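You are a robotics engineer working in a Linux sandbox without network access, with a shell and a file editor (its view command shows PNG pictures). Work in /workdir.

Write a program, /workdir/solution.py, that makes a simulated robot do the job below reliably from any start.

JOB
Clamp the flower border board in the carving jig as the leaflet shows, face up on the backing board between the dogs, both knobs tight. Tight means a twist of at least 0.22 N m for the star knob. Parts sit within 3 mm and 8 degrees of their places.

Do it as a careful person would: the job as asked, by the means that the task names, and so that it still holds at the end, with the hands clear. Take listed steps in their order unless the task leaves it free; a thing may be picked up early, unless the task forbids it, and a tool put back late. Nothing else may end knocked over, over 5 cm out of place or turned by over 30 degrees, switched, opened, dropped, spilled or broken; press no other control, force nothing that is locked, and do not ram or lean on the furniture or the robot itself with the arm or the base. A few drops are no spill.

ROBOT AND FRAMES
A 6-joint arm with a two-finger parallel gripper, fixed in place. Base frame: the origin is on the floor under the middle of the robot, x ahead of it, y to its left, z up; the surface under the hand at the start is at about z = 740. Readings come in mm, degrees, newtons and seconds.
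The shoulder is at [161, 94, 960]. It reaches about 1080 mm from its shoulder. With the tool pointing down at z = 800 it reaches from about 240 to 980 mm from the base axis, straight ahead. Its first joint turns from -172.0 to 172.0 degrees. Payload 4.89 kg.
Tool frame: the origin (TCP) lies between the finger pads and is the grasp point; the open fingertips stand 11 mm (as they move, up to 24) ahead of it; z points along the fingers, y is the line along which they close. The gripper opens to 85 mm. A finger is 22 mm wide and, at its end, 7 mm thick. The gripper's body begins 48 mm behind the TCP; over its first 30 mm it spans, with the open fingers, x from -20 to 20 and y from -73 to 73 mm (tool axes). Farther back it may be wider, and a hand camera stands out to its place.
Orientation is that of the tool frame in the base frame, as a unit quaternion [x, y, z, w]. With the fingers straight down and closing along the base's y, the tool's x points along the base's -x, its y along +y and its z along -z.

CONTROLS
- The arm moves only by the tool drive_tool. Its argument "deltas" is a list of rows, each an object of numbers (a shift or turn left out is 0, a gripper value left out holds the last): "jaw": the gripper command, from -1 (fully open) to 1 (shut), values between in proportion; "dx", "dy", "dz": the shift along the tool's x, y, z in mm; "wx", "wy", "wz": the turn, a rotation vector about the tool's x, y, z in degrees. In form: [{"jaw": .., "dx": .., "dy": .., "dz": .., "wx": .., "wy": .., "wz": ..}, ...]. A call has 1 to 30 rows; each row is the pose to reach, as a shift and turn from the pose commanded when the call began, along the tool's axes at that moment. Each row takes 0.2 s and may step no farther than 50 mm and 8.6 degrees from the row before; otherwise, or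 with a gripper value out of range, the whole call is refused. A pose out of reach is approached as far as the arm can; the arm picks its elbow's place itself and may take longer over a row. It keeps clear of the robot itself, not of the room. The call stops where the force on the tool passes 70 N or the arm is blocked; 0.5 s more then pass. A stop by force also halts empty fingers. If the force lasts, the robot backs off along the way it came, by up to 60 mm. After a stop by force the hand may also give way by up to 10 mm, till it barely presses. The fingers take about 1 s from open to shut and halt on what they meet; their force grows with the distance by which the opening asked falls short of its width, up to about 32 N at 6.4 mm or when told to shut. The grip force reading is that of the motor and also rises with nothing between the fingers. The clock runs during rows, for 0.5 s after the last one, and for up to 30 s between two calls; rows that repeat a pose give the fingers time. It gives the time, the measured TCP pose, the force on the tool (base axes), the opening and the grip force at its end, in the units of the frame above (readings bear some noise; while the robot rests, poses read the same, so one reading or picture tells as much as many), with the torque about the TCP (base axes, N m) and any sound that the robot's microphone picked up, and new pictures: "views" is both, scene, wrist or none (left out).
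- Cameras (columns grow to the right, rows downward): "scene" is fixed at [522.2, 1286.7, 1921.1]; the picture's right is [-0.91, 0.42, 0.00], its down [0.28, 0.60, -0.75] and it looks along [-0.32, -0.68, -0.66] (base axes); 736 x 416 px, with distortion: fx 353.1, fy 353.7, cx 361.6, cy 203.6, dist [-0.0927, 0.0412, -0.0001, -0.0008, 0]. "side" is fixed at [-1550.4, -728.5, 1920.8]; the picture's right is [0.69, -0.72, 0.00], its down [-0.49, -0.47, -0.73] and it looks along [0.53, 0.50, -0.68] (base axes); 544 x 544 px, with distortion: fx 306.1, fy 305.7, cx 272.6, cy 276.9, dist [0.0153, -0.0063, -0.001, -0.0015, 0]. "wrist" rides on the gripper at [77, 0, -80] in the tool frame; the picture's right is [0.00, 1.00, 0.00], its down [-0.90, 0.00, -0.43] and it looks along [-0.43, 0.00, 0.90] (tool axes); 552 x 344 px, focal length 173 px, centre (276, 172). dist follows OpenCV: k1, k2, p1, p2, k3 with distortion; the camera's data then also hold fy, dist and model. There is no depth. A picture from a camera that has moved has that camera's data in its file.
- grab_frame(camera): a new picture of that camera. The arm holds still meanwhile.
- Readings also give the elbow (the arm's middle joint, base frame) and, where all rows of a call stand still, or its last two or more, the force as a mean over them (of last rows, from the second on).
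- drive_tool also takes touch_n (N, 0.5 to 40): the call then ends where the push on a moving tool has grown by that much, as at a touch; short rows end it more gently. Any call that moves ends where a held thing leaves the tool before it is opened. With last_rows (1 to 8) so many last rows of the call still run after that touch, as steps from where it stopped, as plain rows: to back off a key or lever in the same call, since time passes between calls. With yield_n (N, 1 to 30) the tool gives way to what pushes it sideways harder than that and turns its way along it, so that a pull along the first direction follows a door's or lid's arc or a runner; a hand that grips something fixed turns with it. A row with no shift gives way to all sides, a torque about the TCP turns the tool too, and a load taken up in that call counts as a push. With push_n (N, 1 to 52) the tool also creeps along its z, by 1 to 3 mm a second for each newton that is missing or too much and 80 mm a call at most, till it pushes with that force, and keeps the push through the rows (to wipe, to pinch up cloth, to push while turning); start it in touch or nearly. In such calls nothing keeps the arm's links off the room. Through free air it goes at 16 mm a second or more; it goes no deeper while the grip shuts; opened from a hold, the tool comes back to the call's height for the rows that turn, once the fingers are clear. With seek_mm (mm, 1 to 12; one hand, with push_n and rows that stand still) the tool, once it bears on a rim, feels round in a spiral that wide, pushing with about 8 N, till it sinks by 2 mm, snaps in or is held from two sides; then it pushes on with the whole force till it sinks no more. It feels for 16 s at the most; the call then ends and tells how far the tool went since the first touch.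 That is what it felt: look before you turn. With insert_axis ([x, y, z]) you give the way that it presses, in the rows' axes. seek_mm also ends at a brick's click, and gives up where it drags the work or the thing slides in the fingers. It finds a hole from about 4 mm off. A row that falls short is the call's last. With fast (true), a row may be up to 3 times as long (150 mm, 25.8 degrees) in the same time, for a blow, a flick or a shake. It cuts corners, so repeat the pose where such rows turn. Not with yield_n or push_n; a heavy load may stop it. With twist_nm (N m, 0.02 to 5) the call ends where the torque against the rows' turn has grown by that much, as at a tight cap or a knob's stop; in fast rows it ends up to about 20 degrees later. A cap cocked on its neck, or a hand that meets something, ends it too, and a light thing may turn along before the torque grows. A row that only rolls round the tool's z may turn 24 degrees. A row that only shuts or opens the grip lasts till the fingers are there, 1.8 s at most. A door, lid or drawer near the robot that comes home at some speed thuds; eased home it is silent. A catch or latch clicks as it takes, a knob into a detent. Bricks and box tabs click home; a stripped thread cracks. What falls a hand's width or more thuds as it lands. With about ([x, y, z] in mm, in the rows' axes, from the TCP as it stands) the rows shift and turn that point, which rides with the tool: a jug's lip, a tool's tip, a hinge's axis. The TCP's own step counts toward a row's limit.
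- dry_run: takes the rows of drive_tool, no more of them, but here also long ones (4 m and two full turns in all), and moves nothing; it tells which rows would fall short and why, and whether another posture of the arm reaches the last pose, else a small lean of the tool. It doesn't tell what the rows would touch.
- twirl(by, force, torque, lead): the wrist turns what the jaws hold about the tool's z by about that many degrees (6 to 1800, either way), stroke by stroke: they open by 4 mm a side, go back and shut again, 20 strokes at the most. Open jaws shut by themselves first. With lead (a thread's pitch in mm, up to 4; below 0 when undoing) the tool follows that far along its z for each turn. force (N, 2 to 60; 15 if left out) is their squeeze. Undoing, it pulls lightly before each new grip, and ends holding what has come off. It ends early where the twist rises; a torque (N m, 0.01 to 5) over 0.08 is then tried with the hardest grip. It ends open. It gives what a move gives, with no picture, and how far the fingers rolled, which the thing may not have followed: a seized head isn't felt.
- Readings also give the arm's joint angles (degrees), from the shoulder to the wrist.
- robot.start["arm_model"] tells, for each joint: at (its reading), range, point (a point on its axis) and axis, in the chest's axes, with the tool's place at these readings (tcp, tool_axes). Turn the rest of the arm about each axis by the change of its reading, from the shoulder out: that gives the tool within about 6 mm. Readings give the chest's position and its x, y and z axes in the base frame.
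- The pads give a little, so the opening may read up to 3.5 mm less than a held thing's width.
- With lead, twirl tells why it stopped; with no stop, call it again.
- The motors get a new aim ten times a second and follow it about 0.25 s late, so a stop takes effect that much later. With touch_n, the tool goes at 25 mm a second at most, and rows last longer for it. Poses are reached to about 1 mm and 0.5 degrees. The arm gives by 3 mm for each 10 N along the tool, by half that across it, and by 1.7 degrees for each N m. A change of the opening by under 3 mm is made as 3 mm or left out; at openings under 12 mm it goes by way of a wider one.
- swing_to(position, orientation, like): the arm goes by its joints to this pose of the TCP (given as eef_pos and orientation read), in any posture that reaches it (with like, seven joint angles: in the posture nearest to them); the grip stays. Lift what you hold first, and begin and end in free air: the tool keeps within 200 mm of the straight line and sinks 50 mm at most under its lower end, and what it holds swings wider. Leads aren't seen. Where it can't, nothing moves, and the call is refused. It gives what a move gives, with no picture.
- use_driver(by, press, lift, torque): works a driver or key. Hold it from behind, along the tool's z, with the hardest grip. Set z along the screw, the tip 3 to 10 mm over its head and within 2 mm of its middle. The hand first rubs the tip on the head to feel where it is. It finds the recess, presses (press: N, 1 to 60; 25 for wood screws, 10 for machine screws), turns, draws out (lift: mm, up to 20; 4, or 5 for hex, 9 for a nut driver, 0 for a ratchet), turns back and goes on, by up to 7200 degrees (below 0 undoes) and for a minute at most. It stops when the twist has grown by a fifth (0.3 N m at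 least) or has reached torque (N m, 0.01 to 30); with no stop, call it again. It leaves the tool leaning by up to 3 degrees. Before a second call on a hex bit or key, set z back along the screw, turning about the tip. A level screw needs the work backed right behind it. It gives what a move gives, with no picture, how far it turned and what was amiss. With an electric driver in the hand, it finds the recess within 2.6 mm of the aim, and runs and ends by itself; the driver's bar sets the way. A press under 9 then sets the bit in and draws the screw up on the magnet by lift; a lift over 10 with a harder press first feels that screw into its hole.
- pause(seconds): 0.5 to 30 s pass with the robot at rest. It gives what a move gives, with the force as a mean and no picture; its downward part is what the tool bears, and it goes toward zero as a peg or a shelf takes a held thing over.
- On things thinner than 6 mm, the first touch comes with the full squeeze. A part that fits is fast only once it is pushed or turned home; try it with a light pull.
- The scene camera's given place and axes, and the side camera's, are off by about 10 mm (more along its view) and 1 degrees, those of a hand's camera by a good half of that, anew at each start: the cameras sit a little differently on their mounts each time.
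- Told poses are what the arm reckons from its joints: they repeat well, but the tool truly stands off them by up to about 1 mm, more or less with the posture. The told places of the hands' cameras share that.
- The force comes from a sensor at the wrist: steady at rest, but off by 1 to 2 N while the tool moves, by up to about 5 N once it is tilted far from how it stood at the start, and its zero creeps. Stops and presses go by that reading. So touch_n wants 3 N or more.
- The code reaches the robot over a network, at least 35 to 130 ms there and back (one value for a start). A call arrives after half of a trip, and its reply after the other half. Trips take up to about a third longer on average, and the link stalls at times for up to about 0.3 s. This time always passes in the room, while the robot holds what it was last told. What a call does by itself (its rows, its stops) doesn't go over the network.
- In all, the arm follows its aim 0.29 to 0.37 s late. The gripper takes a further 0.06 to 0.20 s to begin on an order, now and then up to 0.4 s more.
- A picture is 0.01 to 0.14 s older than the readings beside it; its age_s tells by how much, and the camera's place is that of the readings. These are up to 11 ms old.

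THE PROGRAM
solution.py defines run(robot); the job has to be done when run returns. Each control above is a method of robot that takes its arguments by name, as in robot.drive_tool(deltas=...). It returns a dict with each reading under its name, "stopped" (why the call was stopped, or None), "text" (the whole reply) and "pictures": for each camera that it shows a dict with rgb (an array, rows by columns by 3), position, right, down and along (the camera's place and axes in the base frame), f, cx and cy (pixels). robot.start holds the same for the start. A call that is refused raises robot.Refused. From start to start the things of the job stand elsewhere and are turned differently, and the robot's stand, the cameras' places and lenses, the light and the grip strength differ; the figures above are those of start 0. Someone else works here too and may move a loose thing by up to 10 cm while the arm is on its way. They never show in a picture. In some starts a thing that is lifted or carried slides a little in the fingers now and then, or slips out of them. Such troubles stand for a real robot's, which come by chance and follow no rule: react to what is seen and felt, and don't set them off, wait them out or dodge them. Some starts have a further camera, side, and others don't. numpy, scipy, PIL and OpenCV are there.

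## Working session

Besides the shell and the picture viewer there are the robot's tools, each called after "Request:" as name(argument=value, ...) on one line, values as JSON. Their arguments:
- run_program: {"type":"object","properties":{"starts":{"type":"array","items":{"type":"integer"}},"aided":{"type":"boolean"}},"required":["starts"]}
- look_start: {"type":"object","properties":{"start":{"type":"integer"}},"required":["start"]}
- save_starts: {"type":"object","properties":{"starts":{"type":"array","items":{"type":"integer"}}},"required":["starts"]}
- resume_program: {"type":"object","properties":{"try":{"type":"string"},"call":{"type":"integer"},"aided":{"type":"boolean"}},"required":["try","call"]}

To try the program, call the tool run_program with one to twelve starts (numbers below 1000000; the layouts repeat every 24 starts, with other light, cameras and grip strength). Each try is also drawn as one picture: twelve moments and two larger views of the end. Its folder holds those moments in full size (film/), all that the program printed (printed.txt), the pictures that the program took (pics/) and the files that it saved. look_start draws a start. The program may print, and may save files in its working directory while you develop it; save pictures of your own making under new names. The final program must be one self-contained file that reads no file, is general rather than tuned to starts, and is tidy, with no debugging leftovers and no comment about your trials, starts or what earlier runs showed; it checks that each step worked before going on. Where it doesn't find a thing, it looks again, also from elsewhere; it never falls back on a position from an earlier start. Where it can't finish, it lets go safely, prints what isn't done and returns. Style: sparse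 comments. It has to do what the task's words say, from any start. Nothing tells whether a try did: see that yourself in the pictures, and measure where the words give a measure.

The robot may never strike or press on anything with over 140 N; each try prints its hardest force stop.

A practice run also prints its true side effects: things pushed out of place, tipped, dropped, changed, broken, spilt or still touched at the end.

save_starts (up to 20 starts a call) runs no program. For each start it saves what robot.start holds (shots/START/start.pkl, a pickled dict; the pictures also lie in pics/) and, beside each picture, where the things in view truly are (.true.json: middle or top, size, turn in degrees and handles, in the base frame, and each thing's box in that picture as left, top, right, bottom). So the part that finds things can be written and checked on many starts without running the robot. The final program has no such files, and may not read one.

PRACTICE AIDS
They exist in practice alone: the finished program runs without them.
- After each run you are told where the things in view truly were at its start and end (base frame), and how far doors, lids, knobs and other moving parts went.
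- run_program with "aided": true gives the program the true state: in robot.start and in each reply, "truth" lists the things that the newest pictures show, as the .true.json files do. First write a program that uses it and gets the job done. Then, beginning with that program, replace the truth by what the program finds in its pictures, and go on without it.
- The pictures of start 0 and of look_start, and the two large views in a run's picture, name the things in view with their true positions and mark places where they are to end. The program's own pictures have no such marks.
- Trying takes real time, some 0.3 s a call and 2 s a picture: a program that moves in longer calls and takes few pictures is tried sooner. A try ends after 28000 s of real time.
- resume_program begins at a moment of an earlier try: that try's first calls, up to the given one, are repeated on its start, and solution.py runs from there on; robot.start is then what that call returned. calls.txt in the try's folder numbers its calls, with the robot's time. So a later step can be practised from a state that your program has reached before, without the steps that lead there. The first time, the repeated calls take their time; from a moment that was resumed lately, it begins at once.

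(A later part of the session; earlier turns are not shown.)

```bash
cd /workdir; cat src/a_head.py src/b_view.py src/c_arm.py src/d_model.py
```

```text
"""Clamp the flower border board in the carving jig.

Lengths are in mm and angles in degrees. The jig frame has its origin on top of the plate, in
its middle, with x towards the dog rack and y towards the bench's front edge.
"""
import itertools
from collections import Counter
from dataclasses import dataclass
from functools import lru_cache

import cv2
import numpy as np
from scipy.ndimage import map_coordinates
from scipy.optimize import least_squares
from scipy.spatial.transform import Rotation

BENCH_HEIGHT = 740.0
BENCH = -26.0
PLATE = (160.0, 85.5)
HOLES = np.array([[x, y, 0.0] for x in (-65, 65) for y in (-69.6, -41, 41, 69.6)])
HOLE_RADIUS = 7.5
STUD_X, STUD_TOP = 118.0, 67.0
RACK_X, RACK_Y = 218.0, -10.0
LEAFLET = (210.0, 80.0, 165.0)
PITCH = 1.25
SEATED = 63.0
TIGHT, FIRM = 0.24, 0.36

DOWN = np.diag([-1.0, 1.0, -1.0])
UP = np.array([0.0, 0.0, 1.0])


class Trouble(Exception):
    """The job cannot go on."""


def turn(vector):
    return Rotation.from_rotvec(vector, degrees=True).as_matrix()


def yawed(angle):
    return turn([0, 0, angle])


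def hand_axes(yaw, tilt=0.0):
    """Tool axes with the camera facing along yaw; a positive tilt lowers the camera."""
    return yawed(yaw) @ DOWN @ turn([0, -tilt, 0])


def wrap(angle, period=360.0):
    return (angle + period / 2) % period - period / 2


def heading(vector):
    return float(np.degrees(np.arctan2(vector[1], vector[0])))


def rotation_between(first, second):
    return Rotation.from_matrix(first.T @ second).as_rotvec(degrees=True)


def corners(x0, x1, y0, y1, z0, z1):
    return np.array(list(itertools.product((x0, x1), (y0, y1), (z0, z1))), float)


def fingertip(opening):
    """How far the fingertips stand ahead of the TCP."""
    return 11 + 0.925 * (np.sqrt(57.15 ** 2 - (opening / 2 - 4.9) ** 2) - 43.04)


@dataclass
class Pose:
    p: np.ndarray
    R: np.ndarray

    def __call__(self, points):
        return np.asarray(points, float) @ self.R.T + self.p

    def __matmul__(self, other):
        return Pose(self(other.p), self.R @ other.R)

    def inverse(self):
        return Pose(-self.R.T @ self.p, self.R.T)

    def shifted(self, by):
        return Pose(self.p + by, self.R)

    def raised(self, by):
        return self.shifted(UP * by)

    def nudged(self, by):
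        """Shifted by by[:3] and turned by by[3:] along its own axes."""
        return self @ Pose(np.asarray(by[:3], float), turn(by[3:]))


def flat_pose(x, y, z, yaw=0.0):
    return Pose(np.array([x, y, z], float), yawed(yaw))


# ---------------------------------------------------------------- pictures

class View:
    """A picture with its camera's pose in the frame that is worked in."""

    def __init__(self, picture, tool=None, opening=85.0):
        self.rgb = np.ascontiguousarray(picture["rgb"])
        axes = np.array([picture[key] for key in ("right", "down", "along")], float).T
        self.told = Pose(np.array(picture["position"], float), Rotation.from_matrix(axes).as_matrix())
        self.told_tool = tool
        self.camera, self.tool = self.told, tool
        self.opening = opening
        self.focal = np.array([picture["f"], picture.get("fy", picture["f"])], float)
        self.centre = np.array([picture["cx"], picture["cy"]], float)
        self.dist = picture.get("dist")
        self.height, self.width = self.rgb.shape[:2]
        self.smooth = cv2.GaussianBlur(self.rgb.astype(np.float32), (0, 0), 0.6)
        self.free = self.gripper_mask()

    def place(self, frame, mount):
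        """Refer the view to a frame, with the camera's error on its mount taken out."""
        self.camera = frame.inverse() @ self.told.nudged(mount)
        self.tool = frame.inverse() @ self.told_tool
        self.free = self.gripper_mask()
        return self

    def project(self, points, camera=None):
        local = (camera or self.camera).inverse()(points)
        xy = local[..., :2] / np.maximum(local[..., 2:], 1e-3)
        if self.dist is not None:
            r2 = np.minimum((xy ** 2).sum(-1, keepdims=True), 2.5)
            xy = xy * (1 + self.dist[0] * r2 + self.dist[1] * r2 ** 2)
        return xy * self.focal + self.centre

    def on_plane(self, pixels, z, camera=None):
        camera = camera or self.camera
        xy = (np.asarray(pixels, float) - self.centre) / self.focal
        rays = np.concatenate([xy, np.ones_like(xy[..., :1])], -1) @ camera.R.T
        return camera.p + rays * ((z - camera.p[2]) / np.minimum(rays[..., 2], -1e-6))[..., None]

    def gripper_mask(self):
        free = np.ones((self.height, self.width), np.uint8)
        if self.tool is None:
            return free
        half, tip = self.opening / 2, fingertip(self.opening)
        slack = 6.0 if self.camera is self.told else 0.7
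        shapes = [corners(-20, 20, -45, 45, -70, -56)]
        for side in ([1, 1, 1], [1, -1, 1]):
            shapes += [corners(-11, 11, half - slack, half + 7.5 + slack, tip - 40, tip + slack) * side,
                       corners(-8, 8, half, half + 14 + slack, tip - 45, tip - 12 + slack) * side,
                       np.r_[corners(-15, 15, half, half + 34, tip - 62, tip - 42 + slack),
                             corners(-20, 20, 14, 78, -95, -70)] * side]
        for shape in shapes:
            outline = cv2.convexHull(np.round(self.project(self.tool(shape))).astype(np.int32))
            cv2.fillConvexPoly(free, outline, 0)
        free[int(self.project(self.tool([0, 0, -62]))[1]):] = 0
        return cv2.erode(free, np.ones((3, 3), np.uint8))

    def sees(self, pixels):
        u, v = np.moveaxis(np.round(pixels).astype(int), -1, 0)
        inside = (u > 0) & (v > 0) & (u < self.width - 1) & (v < self.height - 1)
        return inside & (self.free[np.where(inside, v, 0), np.where(inside, u, 0)] > 0)

    def sample(self, image, pixels):
        where = np.clip(pixels, -9, 9999).astype(np.float32)
        flat = cv2.remap(image, where.reshape(where.shape[0], -1, 2), None, cv2.INTER_LINEAR)
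        return flat.reshape(pixels.shape[:-1] + image.shape[2:])


def shades(rgb):
    """Colours as log red/green, log green/blue and log brightness."""
    rgb = np.asarray(rgb, np.float32) + 3
    return np.log(np.stack([rgb[..., 0] / rgb[..., 1], rgb[..., 1] / rgb[..., 2], rgb.mean(-1)], -1))


def grid(xs, ys, z):
    x, y = np.meshgrid(xs, ys)
    return np.stack([x, y, np.full_like(x, z, float)], -1)


# ---------------------------------------------------------------- finding the jig

def jig_template(yaw, step):
    span = np.arange(-35, 36) * step
    x, y, _ = np.moveaxis(grid(span, span, 0) @ yawed(yaw), -1, 0)
    plate = (abs(x) < PLATE[0]) & (abs(y) < PLATE[1])
    used = (abs(x) < PLATE[0] + 22) & (abs(y) < PLATE[1] + 28)
    heel = (abs(abs(x) - 146) < 20) & (abs(y) < 26)
    hole = (abs(abs(x) - 65) < 8) & (abs(abs(y) - 55) < 22) & (abs(abs(y) - 55) > 7)
    return [np.float32(part) for part in (plate, plate & ~heel, plate & ~heel & ~hole, used)]


def jig_guesses(view, step=6):
    """Likely (score, frame) pairs for the jig, from a picture of any camera."""
    z = BENCH_HEIGHT - BENCH
    span = np.arange(-1200, 1201, step)
    places = grid(span, span, z)
    pixels = view.project(places)
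    seen = view.sees(pixels).astype(np.float32)
    layers = np.moveaxis(view.sample(shades(view.smooth), pixels) - np.float32([0, 0.3, 4.5]), -1, 0) * seen
    best, best_yaw = np.zeros(seen.shape), np.zeros(seen.shape)
    for yaw in range(0, 180, 6):
        *patterns, used = jig_template(yaw, step)

        def gather(image, weights):
            return cv2.filter2D(image, -1, weights * used, borderType=cv2.BORDER_CONSTANT)

        count = np.maximum(gather(seen, 1), 1)
        score = np.clip(count / used.sum() / 0.7, 0, 1) * (np.linalg.norm(places[..., :2], axis=2) < 1050)
        for layer, pattern in zip(layers, patterns):
            mean, share = gather(layer, 1) / count, gather(seen, pattern) / count
            spread = np.maximum(gather(layer * layer, 1) / count - mean ** 2, 0.003)
            common = gather(layer, pattern) / count - mean * share
            score *= np.cbrt(np.clip(common / np.sqrt(spread * np.maximum(share - share ** 2, 0.15)), 0, 1))
        best_yaw[score > best] = yaw
        best = np.maximum(best, score)
    guesses = []
    for _ in range(3):
        row, column = np.unravel_index(best.argmax(), best.shape)
        frame = flat_pose(span[column], span[row], z, best_yaw[row, column])
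        if frame.inverse()([0, 0, 0])[1] < 0:
            frame = frame.nudged([0, 0, 0, 0, 0, 180])
        guesses.append((float(best[row, column]), frame))
        cv2.circle(best, (int(column), int(row)), 120 // step, 0, -1)
    return guesses


def ranked_guesses(views):
    """Frames where the jig may be, those first that several pictures agree on."""
    guesses = [guess for view in views for guess in jig_guesses(view) if guess[0] > 0.3]

    def merit(guess):
        return guess[0] + sum(score ** 2 for score, frame in guesses if np.linalg.norm(frame.p - guess[1].p) < 90)

    frames = []
    for _, frame in sorted(guesses, key=merit, reverse=True):
        if all(np.linalg.norm(frame.p - other.p) > 90 for other in frames):
            frames.append(frame)
    return frames


def dark_spots(view):
    """Places on the plate's plane where the picture shows something like a dog hole."""
    red = view.smooth[..., 0]
    around = cv2.medianBlur(view.rgb[..., 0].copy(), 41)
    count, _, stats, middles = cv2.connectedComponentsWithStats((red < 0.6 * around).astype(np.uint8))
    spots = []
    for (_, _, wide, high, area), middle in zip(stats[1:count], middles[1:count]):
        if area > 12 and area > 0.5 * wide * high and view.sees(middle):
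            spot, right, below = view.on_plane(middle + np.array([[0, 0], [1, 0], [0, 1]]), 0)
            if 90 < area * np.linalg.norm(np.cross(right - spot, below - spot)) < 300:
                spots.append(spot)
    return np.reshape(spots, (-1, 3))


def match_holes(view):
    """Where the dog holes seem to be in the view's frame, by their pattern at whatever scale, or None."""
    spots = dark_spots(view)
    best, found = (5, 0), None
    for a, b in itertools.permutations(spots, 2):
        scale, yaw = np.linalg.norm(b - a) / 130, heading(b - a)
        if abs(scale - 1) < 0.2 and abs(yaw) < 40:
            for row in range(4):
                holes = a + scale * (HOLES - HOLES[row]) @ yawed(yaw).T
                gaps = np.linalg.norm(holes[:, None] - spots, axis=2).min(1)
                merit = ((gaps < 6).sum(), -np.minimum(gaps, 6).sum())
                if merit > best:
                    best, found = merit, holes
    return found


def hole_rims(view):
    """(hole, pixels on its rim) for each hole that shows clearly."""
    angles = np.linspace(0, 2 * np.pi, 24, endpoint=False)
    ring = np.c_[np.cos(angles), np.sin(angles), 0 * angles]
    steps = np.arange(-3, 3.01, 0.25)
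    holes = match_holes(view)
    rims = []
    for spot in dark_spots(view):
        gaps = np.linalg.norm((HOLES if holes is None else holes) - spot, axis=1)
        rim = view.project(spot + HOLE_RADIUS * ring)
        along = np.roll(rim, -1, 0) - np.roll(rim, 1, 0)
        normal = along[:, ::-1] * [1, -1] / np.linalg.norm(along, axis=1, keepdims=True)
        normal *= np.sign(((rim - rim.mean(0)) * normal).sum())
        if gaps.min() > 6 or not view.sees(rim + 3 * normal).all():
            continue
        lines = rim[:, None] + normal[:, None] * steps[:, None]
        slope = np.gradient(map_coordinates(view.smooth[..., 0], lines.T[::-1], order=3).T, axis=1)
        peak = slope.max(1, keepdims=True)
        if peak.min() > max(0.3 * np.median(peak), 1.0):
            weight = np.maximum(slope - 0.6 * peak, 0)
            rims.append((HOLES[gaps.argmin()], rim + normal * (weight @ steps / weight.sum(1))[:, None]))
    return rims


def circle_centre(points):
    return np.linalg.lstsq(np.c_[2 * points, np.ones(len(points))], (points ** 2).sum(1), rcond=None)[0][:2]


def calibrate(sightings, frame, mount):
    """Fit the jig's frame and the camera's error on its mount to (view, rims) pairs."""
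    def unpack(x):
        return frame.nudged([*x[:3], 0, 0, x[3]]), x[4:10]

    def misfit(x):
        jig, error = unpack(x)
        parts = [0.25 * error / [4, 4, 8, 0.5, 0.5, 0.5], [0.25 * (jig.p[2] - BENCH_HEIGHT + BENCH) / 0.5]]
        for view, rims in sightings:
            camera = jig.inverse() @ view.told.nudged(error)
            for hole, rim in rims:
                parts.append(circle_centre((view.on_plane(rim, 0, camera) - hole)[:, :2]))
        return np.concatenate(parts)

    fit = least_squares(misfit, np.r_[np.zeros(4), mount], loss="soft_l1", f_scale=0.5)
    return *unpack(fit.x), float(np.sqrt(np.mean(fit.fun[7:] ** 2)))


# ---------------------------------------------------------------- the arm

ROW_KEYS = ("dx", "dy", "dz", "wx", "wy", "wz")


class Kinematics:
    JOINTS = [0, 1, 3, 4, 5, 6]

    def __init__(self, start):
        model = start["arm_model"]
        self.at, self.limits, self.points, self.axes = (
            np.array(model[key], float)[self.JOINTS] for key in ("at", "range", "point", "axis"))
        self.axes /= np.linalg.norm(self.axes, axis=1, keepdims=True)
        self.chest = Pose(np.array(start["chest position"], float), np.array(start["chest axes"], float).T)
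        self.tool = Pose(np.array(model["tcp"], float), Rotation.from_matrix(np.array(model["tool_axes"]).T).as_matrix())

    def forward(self, angles):
        pose, points, axes = self.chest, [], []
        for R, point, axis in zip(turn(self.axes * (angles - self.at)[:, None]), self.points, self.axes):
            points.append(pose(point))
            axes.append(pose.R @ axis)
            pose = pose @ Pose(point - R @ point, R)
        return pose @ self.tool, np.array(points), np.array(axes)

    def solve(self, target):
        """Joint angles for a tool pose in the start's posture, or None if it is not well in reach."""
        angles = self.at.copy()
        swing = wrap(heading(target.p) - heading(self.chest(self.tool.p)))
        angles[[0, 5]] += swing, swing - wrap(heading(target.R[:, 1]) - heading(self.tool.R[:, 1]))
        for _ in range(25):
            pose, points, axes = self.forward(angles)
            error = np.r_[(target.p - pose.p) / 300, Rotation.from_matrix(target.R @ pose.R.T).as_rotvec()]
            if abs(error).max() < 1e-3:
                angles[5] = wrap(angles[5])
                inside = (angles > self.limits[:, 0] + 6) & (angles < self.limits[:, 1] - 6)
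                return angles if inside.all() and angles[2] > 30 and 25 < angles[4] < 155 else None
            jacobian = np.c_[np.cross(axes, pose.p - points) / 300, axes].T
            step = np.degrees(np.linalg.solve(jacobian.T @ jacobian + 1e-4 * np.eye(6), jacobian.T @ error))
            angles += step * min(1, 25 / abs(step).max())
            angles[2] = max(angles[2], 10)
        return None


class Arm:
    """Moves the tool, given in the jig frame, and keeps the last readings."""

    def __init__(self, robot):
        self.robot = robot
        self.reply = robot.start
        self.kinematics = Kinematics(robot.start)
        self.frame = flat_pose(0, 0, 0)
        self.mount = np.zeros(6)
        self.seat, self.bias = None, np.zeros(3)

    @property
    def told_tool(self):
        return Pose(self.bias + self.reply["eef_pos"], Rotation.from_quat(self.reply["orientation"]).as_matrix())

    @property
    def tool(self):
        return self.frame.inverse() @ self.told_tool

    @property
    def opening(self):
        return float(self.reply["gripper_width"])

    @property
    def angles(self):
        return np.array(self.reply["joint angles"], float)[Kinematics.JOINTS]

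    def solve(self, pose):
        return self.kinematics.solve(self.frame @ pose)

    def wrist_points(self, pose):
        """Points in the forearm and the wrist with the tool at a pose, or None if it is out of reach."""
        angles = self.solve(pose)
        if angles is None:
            return None
        joints = np.r_[self.frame.inverse()(self.kinematics.forward(angles)[1][2:5]), pose([[0, 0, -242]])]
        return np.linspace(joints[:-1], joints[1:], 5).reshape(-1, 3)

    def drive(self, rows, opening=None, **options):
        deltas = [dict(zip(ROW_KEYS, map(float, row))) for row in rows]
        if opening is not None:
            deltas = [dict(row, jaw=float(np.clip(1 - opening / 42.5, -1, 1))) for row in deltas]
        self.reply = self.robot.drive_tool(deltas=deltas, **options)
        return self.reply["stopped"]

    def path(self, start, target, step=35.0):
        """Poses along the straight line to a target, turning the way that the wrist allows."""
        spin = wrap(heading(target.R[:, 1]) - heading(start.R[:, 1]))
        first, last = self.solve(start), self.solve(target)
        if last is not None:
            change = last - (self.angles if first is None else first)
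            spin += 360 * round((change[0] - change[5] - spin) / 360)
        lean = rotation_between(start.R, yawed(-spin) @ target.R)
        count = np.ceil(max(np.linalg.norm(target.p - start.p) / step, (abs(spin) + np.linalg.norm(lean)) / 7.5, 1))
        return [Pose(start.p + (target.p - start.p) * share, yawed(spin * share) @ start.R @ turn(lean * share))
                for share in np.arange(1, count + 1) / count]

    def move(self, target, step=35.0, opening=None, **options):
        """Go straight to a pose. Returns whether the tool got there without a stop."""
        for _ in range(6):
            start = self.tool
            poses = self.path(start, target, step)
            stretch = poses[:22]
            rows = [np.r_[start.inverse()(pose.p), rotation_between(start.R, pose.R)] for pose in stretch]
            if self.drive(rows + rows[-1:], opening, **options) or np.linalg.norm(self.tool.p - stretch[-1].p) > 10:
                return False
            if len(stretch) == len(poses):
                return True
        return False

    def shift(self, by, yaw=0.0, **options):
        """Shift sideways and turn about the vertical, then go on slowly up or down. Returns whether nothing stopped it."""
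        heights = np.linspace(0, by[2], int(min(abs(by[2]) / 5 + 2, 29)))[1:]
        rows = [np.r_[np.r_[by[:2], z] @ self.tool.R, yaw * self.tool.R[2]] for z in heights]
        return not self.drive(rows + rows[-1:], **options)

    def feel_in(self):
        """Press lightly downwards and feel round for the hole or the stud."""
        self.drive([np.zeros(6)] * 3, push_n=10, seek_mm=4, insert_axis=(self.tool.R.T @ -UP).tolist())

    def twirl(self):
        """Run a knob down its thread. Returns whether the twist rose."""
        self.reply = self.robot.twirl(by=1800, force=20, torque=0.25, lead=PITCH)
        return bool(self.reply["stopped"])

    def twist(self, readings):
        """Mean torque about the vertical, positive against a clockwise turn."""
        return float(np.mean([self.pause()["ft_torque"][2] for _ in range(readings)]))

    def wring(self):
        """Turn a knob on till it is firm or the fingers ride up its lobes. Returns the twist that it took."""
        if self.angles[5] > 90:
            self.move(self.tool.nudged([0, 0, 0, 0, 0, -120]))
        twists, idle = [0.0, 0.0], self.twist(3)
        self.set_jaws(0)
        narrowest = self.opening
        for _ in range(16):
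            self.drive([[0, 0, 0, 0, 0, 4]] * 2)
            twists.append(self.twist(8) - idle)
            narrowest = min(narrowest, self.opening)
            if np.mean(twists[-3:]) > FIRM or self.opening > narrowest + 2:
                break
        return float(np.convolve(twists, np.ones(3) / 3).max())

    def set_jaws(self, opening):
        return self.drive([np.zeros(6)], opening)

    def pause(self, seconds=0.5):
        self.reply = self.robot.pause(seconds=seconds)
        return self.reply

    def find_seat(self, views):
        """Fit the camera's told place on the hand and the steady error in the readings of the tool's place."""
        terms = np.concatenate([np.c_[view.told_tool.R, np.eye(3)] for view in views])
        gaps = np.concatenate([view.told.p - view.told_tool.p for view in views])
        place, self.bias = np.split(np.linalg.lstsq(terms, gaps, rcond=None)[0], 2)
        axes = Rotation.from_matrix([view.told_tool.R.T @ view.told.R for view in views]).mean()
        self.seat = Pose(place, axes.as_matrix())

    def look(self):
        """A picture from the hand. Its camera's pose tells the tool's more finely than the readings do."""
        view = View(self.robot.grab_frame(camera="wrist")["pictures"]["wrist"], self.told_tool, self.opening)
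        if self.seat:
            view.told_tool = view.told @ self.seat.inverse()
        return view.place(self.frame, self.mount)

# ---------------------------------------------------------------- things and grasps

@dataclass
class Block:
    """A box, or a cylinder along its z, that the hand has to keep off."""
    pose: Pose
    half: tuple
    round: bool = False

    def distance(self, points):
        local = self.pose.inverse()(points)
        if self.round:
            local = np.stack([np.hypot(local[..., 0], local[..., 1]), 0 * local[..., 0], local[..., 2]], -1)
        outside = abs(local) - self.half
        return np.linalg.norm(np.maximum(outside, 0), axis=-1) + np.minimum(outside.max(-1), 0)

    def hides(self, eye, points):
        start, ends = self.pose.inverse()(eye), self.pose.inverse()(points)
        rays = np.where(abs(ends - start) < 1e-6, 1e-6, ends - start)
        half = np.array(self.half) - 0.7
        low, high = (-half - start) / rays, (half - start) / rays
        enter, leave = np.minimum(low, high).max(-1), np.maximum(low, high).min(-1)
        return (enter < leave) & (enter < 1) & (leave > 0)


def block(x0, x1, y0, y1, z0, z1):
    return Block(flat_pose((x0 + x1) / 2, (y0 + y1) / 2, (z0 + z1) / 2),
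                 (abs(x1 - x0) / 2, abs(y1 - y0) / 2, (z1 - z0) / 2))


FIXTURE = [block(-2000, 300, -450, 330, BENCH - 60, BENCH),
           block(-PLATE[0], PLATE[0], -PLATE[1], PLATE[1], BENCH - 20, 0),
           block(RACK_X - 18, RACK_X + 18, RACK_Y - 108, RACK_Y + 108, BENCH - 20, 0)]
for end in (-1, 1):
    FIXTURE += [block(end * 134, end * 158, -21, 21, -5, 36),
                block(end * 134, end * 158, 15, 21, 30, 42), block(end * 134, end * 158, -21, -15, 30, 42),
                Block(flat_pose(end * STUD_X, 0, STUD_TOP / 2), (4, 4, STUD_TOP / 2), True)]


def disc(radius, z, x=0.0, y=0.0, count=24):
    angles = np.linspace(0, 2 * np.pi, count, endpoint=False)
    return np.c_[x + radius * np.cos(angles), y + radius * np.sin(angles), np.full(count, float(z))]


def slab(length, width, height):
    return [corners(-length / 2, length / 2, -width / 2, width / 2, -height / 2, height / 2)]


def star():
    lobes = [np.r_[disc(6, -2, x, y, 12), disc(6, 10, x, y, 12)] for x, y, _ in disc(13.4, 0, count=6)]
    return [np.r_[disc(9, -11), disc(9, 11)], np.r_[disc(16, -2), disc(16, 10)], *lobes]


@dataclass(eq=False)
class Kind:
    """A kind of part: its frame is in its middle, with z up as it sits in the jig."""
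    name: str
    half: tuple
    pieces: list
    period: int
    grip_height: float = 0.0
    round: bool = False


DOG = Kind("bench dog", (12, 12, 25), [np.r_[disc(12, -5), disc(12, 22), disc(9.5, 25)],
                                       np.r_[disc(7, -25), disc(7, -5)]], 30, 10, True)
BACKING = Kind("backing board", (110, 28, 8), slab(220, 56, 16), 180)
FLOWER = Kind("flower board", (110, 28, 10), slab(220, 56, 20), 180)
BAR = Kind("clamp bar", (30, 14, 8), slab(60, 28, 16), 180)
KNOB = Kind("star knob", (20, 20, 11), star(), 60, 4, True)
BOARDS = (FLOWER, BACKING)
KINDS = (*BOARDS, BAR, KNOB, DOG)


@dataclass(eq=False)
class Part:
    kind: Kind
    pose: Pose

    @property
    def block(self):
        return Block(self.pose, self.kind.half, self.kind.round)

    @property
    def points(self):
        return self.pose(np.concatenate(self.kind.pieces))

    @property
    def surface(self):
        x, y, z = self.kind.half
        if not self.kind.round:
            return self.pose(shell(-x, x, -y, y, -z, z, 8))
        points = np.concatenate(self.kind.pieces)
        return self.pose(np.r_[points, (points[:24] + points[24:48]) / 2])

    @property
    def bottom(self):
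        return self.points[:, 2].min()

    def turned(self, x, y, z):
        return Part(self.kind, self.pose.nudged([0, 0, 0, x, y, z]))


def shell(x0, x1, y0, y1, z0, z1, step):
    axes = [np.linspace(a, b, int(np.ceil(abs(b - a) / step)) + 1) for a, b in ((x0, x1), (y0, y1), (z0, z1))]
    points = np.stack(np.meshgrid(*axes, indexing="ij"), -1)
    outer = np.ones(points.shape[:3], bool)
    outer[1:-1, 1:-1, 1:-1] = False
    return points[outer]


@lru_cache
def hand_points(opening):
    """Points on the gripper, the wrist and the camera, in the tool frame."""
    half, tip = opening / 2, fingertip(opening)
    finger = np.r_[shell(-11, 11, half, half + 7.5, tip - 38, tip, 5.5),
                   shell(-8, 8, half + 7, half + 14, tip - 45, tip - 12, 6),
                   shell(-15, 15, half, half + 34, tip - 62, tip - 42, 8),
                   shell(-20, 20, 0, 58 + 0.18 * opening, -80, -48, 10)]
    body = [disc(42 if z > -150 else 50, z) for z in range(-75, -300, -15)]
    return np.concatenate([finger, finger * [1, -1, 1], *body, shell(45, 102, -28, 28, -115, -66, 9)])


def clearance(points, blocks):
    return min((float(each.distance(points).min()) for each in blocks), default=np.inf)


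def is_clear(points, blocks, margin):
    return all(each.distance(points).min() > margin for each in blocks)


@dataclass
class Grasp:
    held: Pose
    width: float
    opening: float

    def tool(self, pose):
        """The tool's pose with the held part at a pose."""
        return pose @ self.held.inverse()


def closing_lines(kind):
    """(line in the part's frame, width along it, cost) for each way to close the jaws on a part."""
    lines = [(sign * line, 2 * half, 40 * (1 - line[1])) for line, half in zip(np.eye(3), kind.half)
             for sign in (1, -1) if half < 35 and (line[2] or not kind.round)]
    if kind is DOG:
        lines += [(line, 24, 0) for line in disc(1, 0, count=12)]
    if kind is KNOB:
        lines += [(line, 40, 40) if index % 2 else (line, 34.4, 0) for index, line in enumerate(disc(1, 0, count=12))]
    return lines


def grasps(part, cramped):
    """Grasps on a part as it lies, the plain and firm ones first."""
    options = []
    depths, gaps = ((6.5, 2, -2, -5), (8, 4)) if cramped else ((8, 6.5, 5, 2), (16, 8))
    asides = (0, 20, -20, 38, -38, 92, -92) if part.kind.half[0] > 50 else (0, 5, -5, 10, -10)
    for line, width, cost in closing_lines(part.kind):
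        y = part.pose.R @ line
        if abs(y[2]) > 0.73:
            continue
        z = (y * y[2] - UP) / np.sqrt(1 - y[2] ** 2)
        plumb = np.c_[np.cross(y, z), y, z]
        middle = part.pose([0, 0, 0 if line[2] else part.kind.grip_height])
        cost += 60 * abs(y[2]) + abs(wrap(heading(plumb[:, 0]) - 90)) / 16
        for tilt in (0, -12, 12, -20, 20, -28, 30, -40, -50, -60):
            axes = plumb @ turn([0, -tilt, 0])
            reach = 10 * np.cos(np.radians(tilt)) + 11 * abs(np.sin(np.radians(tilt)))
            tcp = middle - z * reach - axes[:, 2] * (fingertip(width) - 10)
            for depth, aside, gap in itertools.product(depths, asides, gaps):
                if abs(aside) == 10 and abs(tilt) < 25:
                    continue
                tool = Pose(tcp + z * depth + plumb[:, 0] * aside, axes)
                awkward = 1.2 * abs(tilt) + 0.9 * (8 - depth) ** 2 + 9 * abs(aside) ** 0.5 + 1.5 * (16 - gap)
                options.append((cost + awkward, Grasp(tool.inverse() @ part.pose, width, width + gap)))
    return [grasp for _, grasp in sorted(options, key=lambda option: option[0])]
```

```bash
cd /workdir; cat src/e_see.py
```

```text
# ---------------------------------------------------------------- seeing the parts

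# Lit and shaded colour of each material, as shades relative to the bench.
PALETTE = {"bench": [(0.02, 0.0, 0.2), (0.0, 0.0, -0.7)],
           "worn bench": [(0.14, 0.04, 0.35), (0.07, 0.02, 0.0)],
           "plate": [(0.29, 0.13, 0.6), (0.35, 0.22, -0.35)],
           "paper": [(0.05, -0.24, 1.0), (0.05, -0.2, 0.4)],
           BACKING: [(0.2, 0.04, 0.87), (0.26, 0.15, 0.0)],
           FLOWER: [(0.6, 0.14, 0.3), (0.73, 0.42, -0.65)],
           BAR: [(0.57, 0.28, 0.42), (0.72, 0.6, -0.65)],
           DOG: [(0.36, -0.05, -0.05), (0.44, 0.1, -0.75)],
           KNOB: [(0.06, -0.22, -0.25), (0.09, -0.17, -1.2)]}
SPREAD = np.float32([0.04, 0.045, 0.14])
ON_BENCH = np.array([15.0, 15, 0, 0, 0, 15])
ON_STUD = np.array([2.0, 2, 10, 0, 0, 15])
ANYHOW = np.array([15.0, 15, 10, 15, 15, 15])


def bench_colour(view, usual=None):
    places = grid(np.arange(-450, 270, 8), np.arange(-140, 220, 8), BENCH)
    pixels = view.project(places)
    bare = view.sees(pixels) & ((abs(places[..., 0]) > 180) | (abs(places[..., 1]) > 105))
    colours = shades(view.sample(view.smooth, pixels))[bare]
    if usual is not None:
        colours = colours[(abs(colours - usual) < [0.1, 0.08, 0.5]).all(1)]
    return np.median(colours, 0) if len(colours) > 60 else usual


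def read_colours(view, usual):
    """Give the view each material's share of every pixel."""
    colours = (shades(view.smooth) - np.float32(bench_colour(view, usual))) / SPREAD
    weights = {}
    for material, ends in PALETTE.items():
        lit, shaded = np.float32(ends) / SPREAD
        off, line = colours - lit, shaded - lit
        off -= np.clip(off @ line / (line @ line), 0, 1)[..., None] * line
        weights[material] = (1 + (off ** 2).sum(-1) / 6) ** -4
    total = sum(weights.values()) + 0.01
    view.like = {material: weight / total for material, weight in weights.items()}
    view.like[FLOWER], view.like[BAR] = (view.like[FLOWER] + 0.6 * view.like[BAR], view.like[BAR] + 0.3 * view.like[FLOWER])
    return view


def outline(part, view, blocks):
    """Visible points of the silhouette in the part's frame, their normals in the picture, and the visible share."""
    if view.camera.inverse()(part.points)[:, 2].min() < 10:
        return np.zeros((0, 3)), np.zeros((0, 2)), 0.0
    pieces, hulls = part.kind.pieces, []
    if not part.kind.round:
        upper = abs(part.pose.R[2]).argmax()
        pieces = pieces + [pieces[0][pieces[0][:, upper] * part.pose.R[2, upper] > 0]]
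    for piece in pieces:
        pixels = view.project(part.pose(piece))
        order = cv2.convexHull(np.float32(pixels), returnPoints=False)[:, 0]
        sides = np.roll(pixels[order], -1, 0) - pixels[order]
        normals = sides[:, ::-1] * [1, -1] / np.maximum(np.linalg.norm(sides, axis=1, keepdims=True), 1e-9)
        hulls.append((piece[order], normals, (normals * pixels[order]).sum(1)))
    found = []
    for ring, normals, _ in hulls:
        sides = np.roll(ring, -1, 0) - ring
        lengths = np.linalg.norm(sides, axis=1)
        stations = np.arange(0.7, lengths.sum(), 1.4 + part.kind.half[0] / 50)
        side = np.searchsorted(np.cumsum(lengths), stations)
        points = ring[side] + sides[side] * (1 - (np.cumsum(lengths)[side] - stations) / lengths[side])[:, None]
        pixels = view.project(part.pose(points))
        outer = np.all([(pixels @ edges.T - limits).max(1) > -0.05 for _, edges, limits in hulls], 0)
        found.append(np.c_[points, normals[side]][outer | (not part.kind.round)])
    points, normals = np.split(np.concatenate(found), [3], 1)
    places = part.pose(points)
    pixels = view.project(places)
    visible = view.sees(pixels + 2 * normals) & view.sees(pixels - 2 * normals)
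    for each in blocks:
        visible &= ~each.hides(view.camera.p, places)
    return points[visible], normals[visible], float(visible.mean())


def edge_offsets(view, kind, pixels, normals, reach):
    """How far along each normal the part's edge shows, and how clearly."""
    steps = np.arange(-reach - 2, reach + 2.1, 0.5)
    lines = pixels[:, None] + normals[:, None] * steps[:, None]
    colours, like = view.sample(view.smooth, lines), view.sample(view.like[kind], lines)
    change = colours[:, 6:-2] - colours[:, 2:-6]
    change = np.linalg.norm(change - 0.5 * change.mean(2, keepdims=True), axis=2)
    change *= 25 / (20 + colours.mean((1, 2)))[:, None]
    strength = change * (0.05 + like[:, :-8]) * (1 - 0.75 * like[:, 8:]) * view.sees(lines[:, 4:-4])
    steps = steps[4:-4]
    peak = steps[(np.sqrt(strength) * np.exp(-0.5 * (steps / reach) ** 2)).argmax(1)]
    near = abs(steps - peak[:, None]) < 1.6
    weight = np.maximum(change - 0.6 * (change * near).max(1, keepdims=True), 0) * near + 1e-9
    return weight @ steps / weight.sum(1), np.clip((strength * near).max(1) / 2, 0, 1)


def fit(part, views, blocks, freedom, axes=np.eye(3), reaches=(8, 6, 4, 3, 2, 2)):
    """Lay the part's silhouette on the pictures. Returns the part and how well it fits, from 0 to 1."""
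    def moved(x):
        shift, spin = (x[:6] * freedom).reshape(2, 3) @ axes.T
        if part.kind is DOG:
            spin -= part.pose.R[:, 2] * (part.pose.R[:, 2] @ spin)
        return Pose(part.pose.p + shift, turn(spin) @ part.pose.R)

    x, agreement = np.zeros(7), 0.0
    for reach in reaches:
        pose, rows, says, fills, shown = moved(x), [], [], [], 0.0
        trials = [moved(x + 1e-3 * unit) for unit in np.eye(7)[:6]]
        for view in views:
            points, normals, share = outline(Part(part.kind, pose), view, blocks)
            if len(points) > 8:
                pixels = view.project(pose(points))
                slopes = [((view.project(trial(points)) - pixels) * normals).sum(1) / 1e-3 for trial in trials]
                rows.append(np.c_[np.transpose(slopes), np.full(len(points), 0.2),
                                  np.transpose(edge_offsets(view, part.kind, pixels, normals, reach))])
                says.append(1 / np.maximum((normals @ normals.T > 0.7).sum(1), 10))
                fills.append(view.sample(view.like[part.kind], view.project(pose(points * 0.7))[None])[0])
                shown += share
        if not rows:
            return part, 0.0
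        slopes, offsets, clarity = np.split(np.concatenate(rows), [7, 8], 1)
        offsets, clarity, step = offsets[:, 0] - 0.2 * x[6], clarity[:, 0], np.zeros(7)
        for _ in range(4):
            weight = clarity / (1 + ((offsets - slopes @ step) / (0.3 * reach)) ** 2) ** 1.5 * 2 / reach
            step = np.linalg.solve(slopes.T * weight @ slopes + np.eye(7), slopes.T * weight @ offsets - x)
        x += step
        agreement = (np.average(clarity / (1 + (offsets - slopes @ step) ** 4), weights=np.concatenate(says))
                     * min(1, shown / 0.35) * min(1, np.concatenate(fills).mean() / 0.55))
    return Part(part.kind, moved(x)), float(agreement)


def rests(kind):
    """Ways in which a part can lie or lean on a level top, the right way up first."""
    side, end, over = turn([90, 0, 0]), turn([0, 90, 0]), turn([180, 0, 0])
    others = {DOG: [end, over], KNOB: [turn([0, 48, 0]), end, over], BAR: [side, end]}
    return [np.eye(3)] + others.get(kind, [turn([59, 0, 0]), turn([-59, 0, 0]), turn([28, 0, 0]), side])


def level(places, parts):
    """Height of the broad top that a thing at these places would lie on."""
    heights = np.full(places.shape[:-1], BENCH)
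    for each in FIXTURE[1:3] + [part.block for part in parts if part.kind in BOARDS]:
        inside = (abs(each.pose.inverse()(places * [1, 1, 0] + UP * each.pose.p[2])[..., :2]) < each.half[:2]).all(-1)
        heights[inside] = np.maximum(heights[inside], each.pose.p[2] + each.half[2])
    return heights


def search(kind, views, known, rest, lift=0.0, count=4, step=2):
    """Rough poses where the pictures may show a part of this kind, other than the known parts."""
    shape = np.concatenate(kind.pieces) @ rest.T
    places = grid(np.arange(-520, 300, step), np.arange(-280, 270, step), 0)
    places[..., 2] = level(places, known) + lift
    alike = [part.points for part in known if part.kind is kind or (kind is BAR and part.kind is FLOWER and part.bottom < -20)]
    alike += [corners(end * 134, end * 158, -21, 21, 0, 42) for end in (-1, 1) if kind is DOG]
    total, seen = np.zeros((2, *places.shape[:2]), np.float32)
    for view in views:
        like = view.like[kind].copy()
        for points in alike:
            if view.camera.inverse()(points)[:, 2].min() > 10:
                cv2.fillConvexPoly(like, cv2.convexHull(np.int32(np.round(view.project(points)))), 0)
        pixels = view.project(places + UP * 0.8 * np.ptp(shape[:, 2]))
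        total += view.sample(like, pixels) * view.sees(pixels)
        seen += view.sees(pixels)
    evidence = total / np.maximum(seen, 1)
    middle = int(np.linalg.norm(shape[:, :2], axis=1).max() / step) + 6
    best, best_yaw = np.zeros((2, *seen.shape), np.float32)
    for yaw in range(0, kind.period if rest[2, 2] ** 2 > 0.5 else 360, 4 if kind.half[0] > 50 else 15):
        inside = np.zeros((2 * middle + 1,) * 2, np.float32)
        for piece in kind.pieces:
            cells = (piece @ (yawed(yaw) @ rest).T)[:, :2] / step + middle
            cv2.fillConvexPoly(inside, cv2.convexHull(np.int32(np.round(cells))), 1)
        ring = cv2.dilate(inside, np.ones((9, 9))) - cv2.dilate(inside, np.ones((3, 3)))
        score = cv2.filter2D(evidence, -1, inside / inside.sum() - 0.8 * ring / ring.sum())
        best_yaw[score > best] = yaw
        best = np.maximum(best, score)
    found = []
    while len(found) < count and best.max() > 0.2:
        row, column = np.unravel_index(best.argmax(), best.shape)
        found.append(Part(kind, Pose(places[row, column] - UP * shape[:, 2].min(), yawed(best_yaw[row, column]) @ rest)))
        cv2.circle(best, (int(column), int(row)), int(kind.half[0] / step), 0, -1)
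    return found


def rosette_side(board, view):
    """Above 0 if the carved rosette, paler than the drawn ones, shows at the +x end of the board's +z face."""
    def paleness(end):
        pixels = view.project(board.pose(grid(end * np.arange(52, 80, 2), np.arange(-14, 15, 2), 10)))
        return shades(view.sample(view.smooth, pixels))[view.sees(pixels)] @ [-2, 0, 1]

    ahead, behind = paleness(1), paleness(-1)
    shows = min(len(ahead), len(behind)) > 80 and board.pose.inverse()(view.camera.p)[2] > 40
    return np.median(ahead) - np.median(behind) if shows else 0.0


def leaflet_blocks(views):
    """The leaflet that leans back behind the jig, found by the line where it meets the bench."""
    places = grid(np.arange(-330, 280, 4), np.arange(-100, -300, -2), BENCH)
    foot = []
    for view in views:
        pixels = view.project(places)
        paper = cv2.erode(view.sample(view.like["paper"], pixels) * view.sees(pixels), np.ones((3, 3))) > 0.5
        bench = view.sample(view.like["bench"] + view.like["worn bench"], pixels) * view.sees(pixels) > 0.5
        foot += [places[row, column] for column, row in enumerate(paper.argmax(0))
                 if row > 5 and bench[row - 5, column]]
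    best, blocks = 15, []
    for yaw in range(-40, 41):
        local = np.reshape(foot, (-1, 3)) @ yawed(yaw)
        near = abs(local[:, 1, None] - local[:, 1]) < 4
        if len(foot) and near.sum(1).max() > best:
            line = local[near[near.sum(1).argmax()]]
            best, middle = len(line), [line[:, 0].min() + LEAFLET[0] - 4, np.median(line[:, 1]) + 2, BENCH]
            pose = Pose(yawed(yaw) @ middle, yawed(yaw) @ turn([35, 0, 0]))
            blocks = [Block(pose.nudged([0, -LEAFLET[1], LEAFLET[2], 0, 0, 0]), np.add(LEAFLET, [10, 0, 0]))]
    return blocks


def sightings(kind, views, known, blocks):
    """(fit, part) for what may be a part of this kind, lying or leaning in any way, the best first."""
    found = []
    for rest, lift in itertools.product(rests(kind), (0, 14, 30)):
        for guess in search(kind, views, known, rest, lift, 3):
            lying, merit = fit(guess, views, blocks, ON_BENCH)
            leaning, other = fit(lying, views, blocks, ANYHOW, reaches=(6, 4, 3, 2, 2))
            found += [(merit - 0.15 * (lift > 0), lying), (other - 0.12, leaning)]
    return sorted(found, key=lambda sighting: -sighting[0])
```

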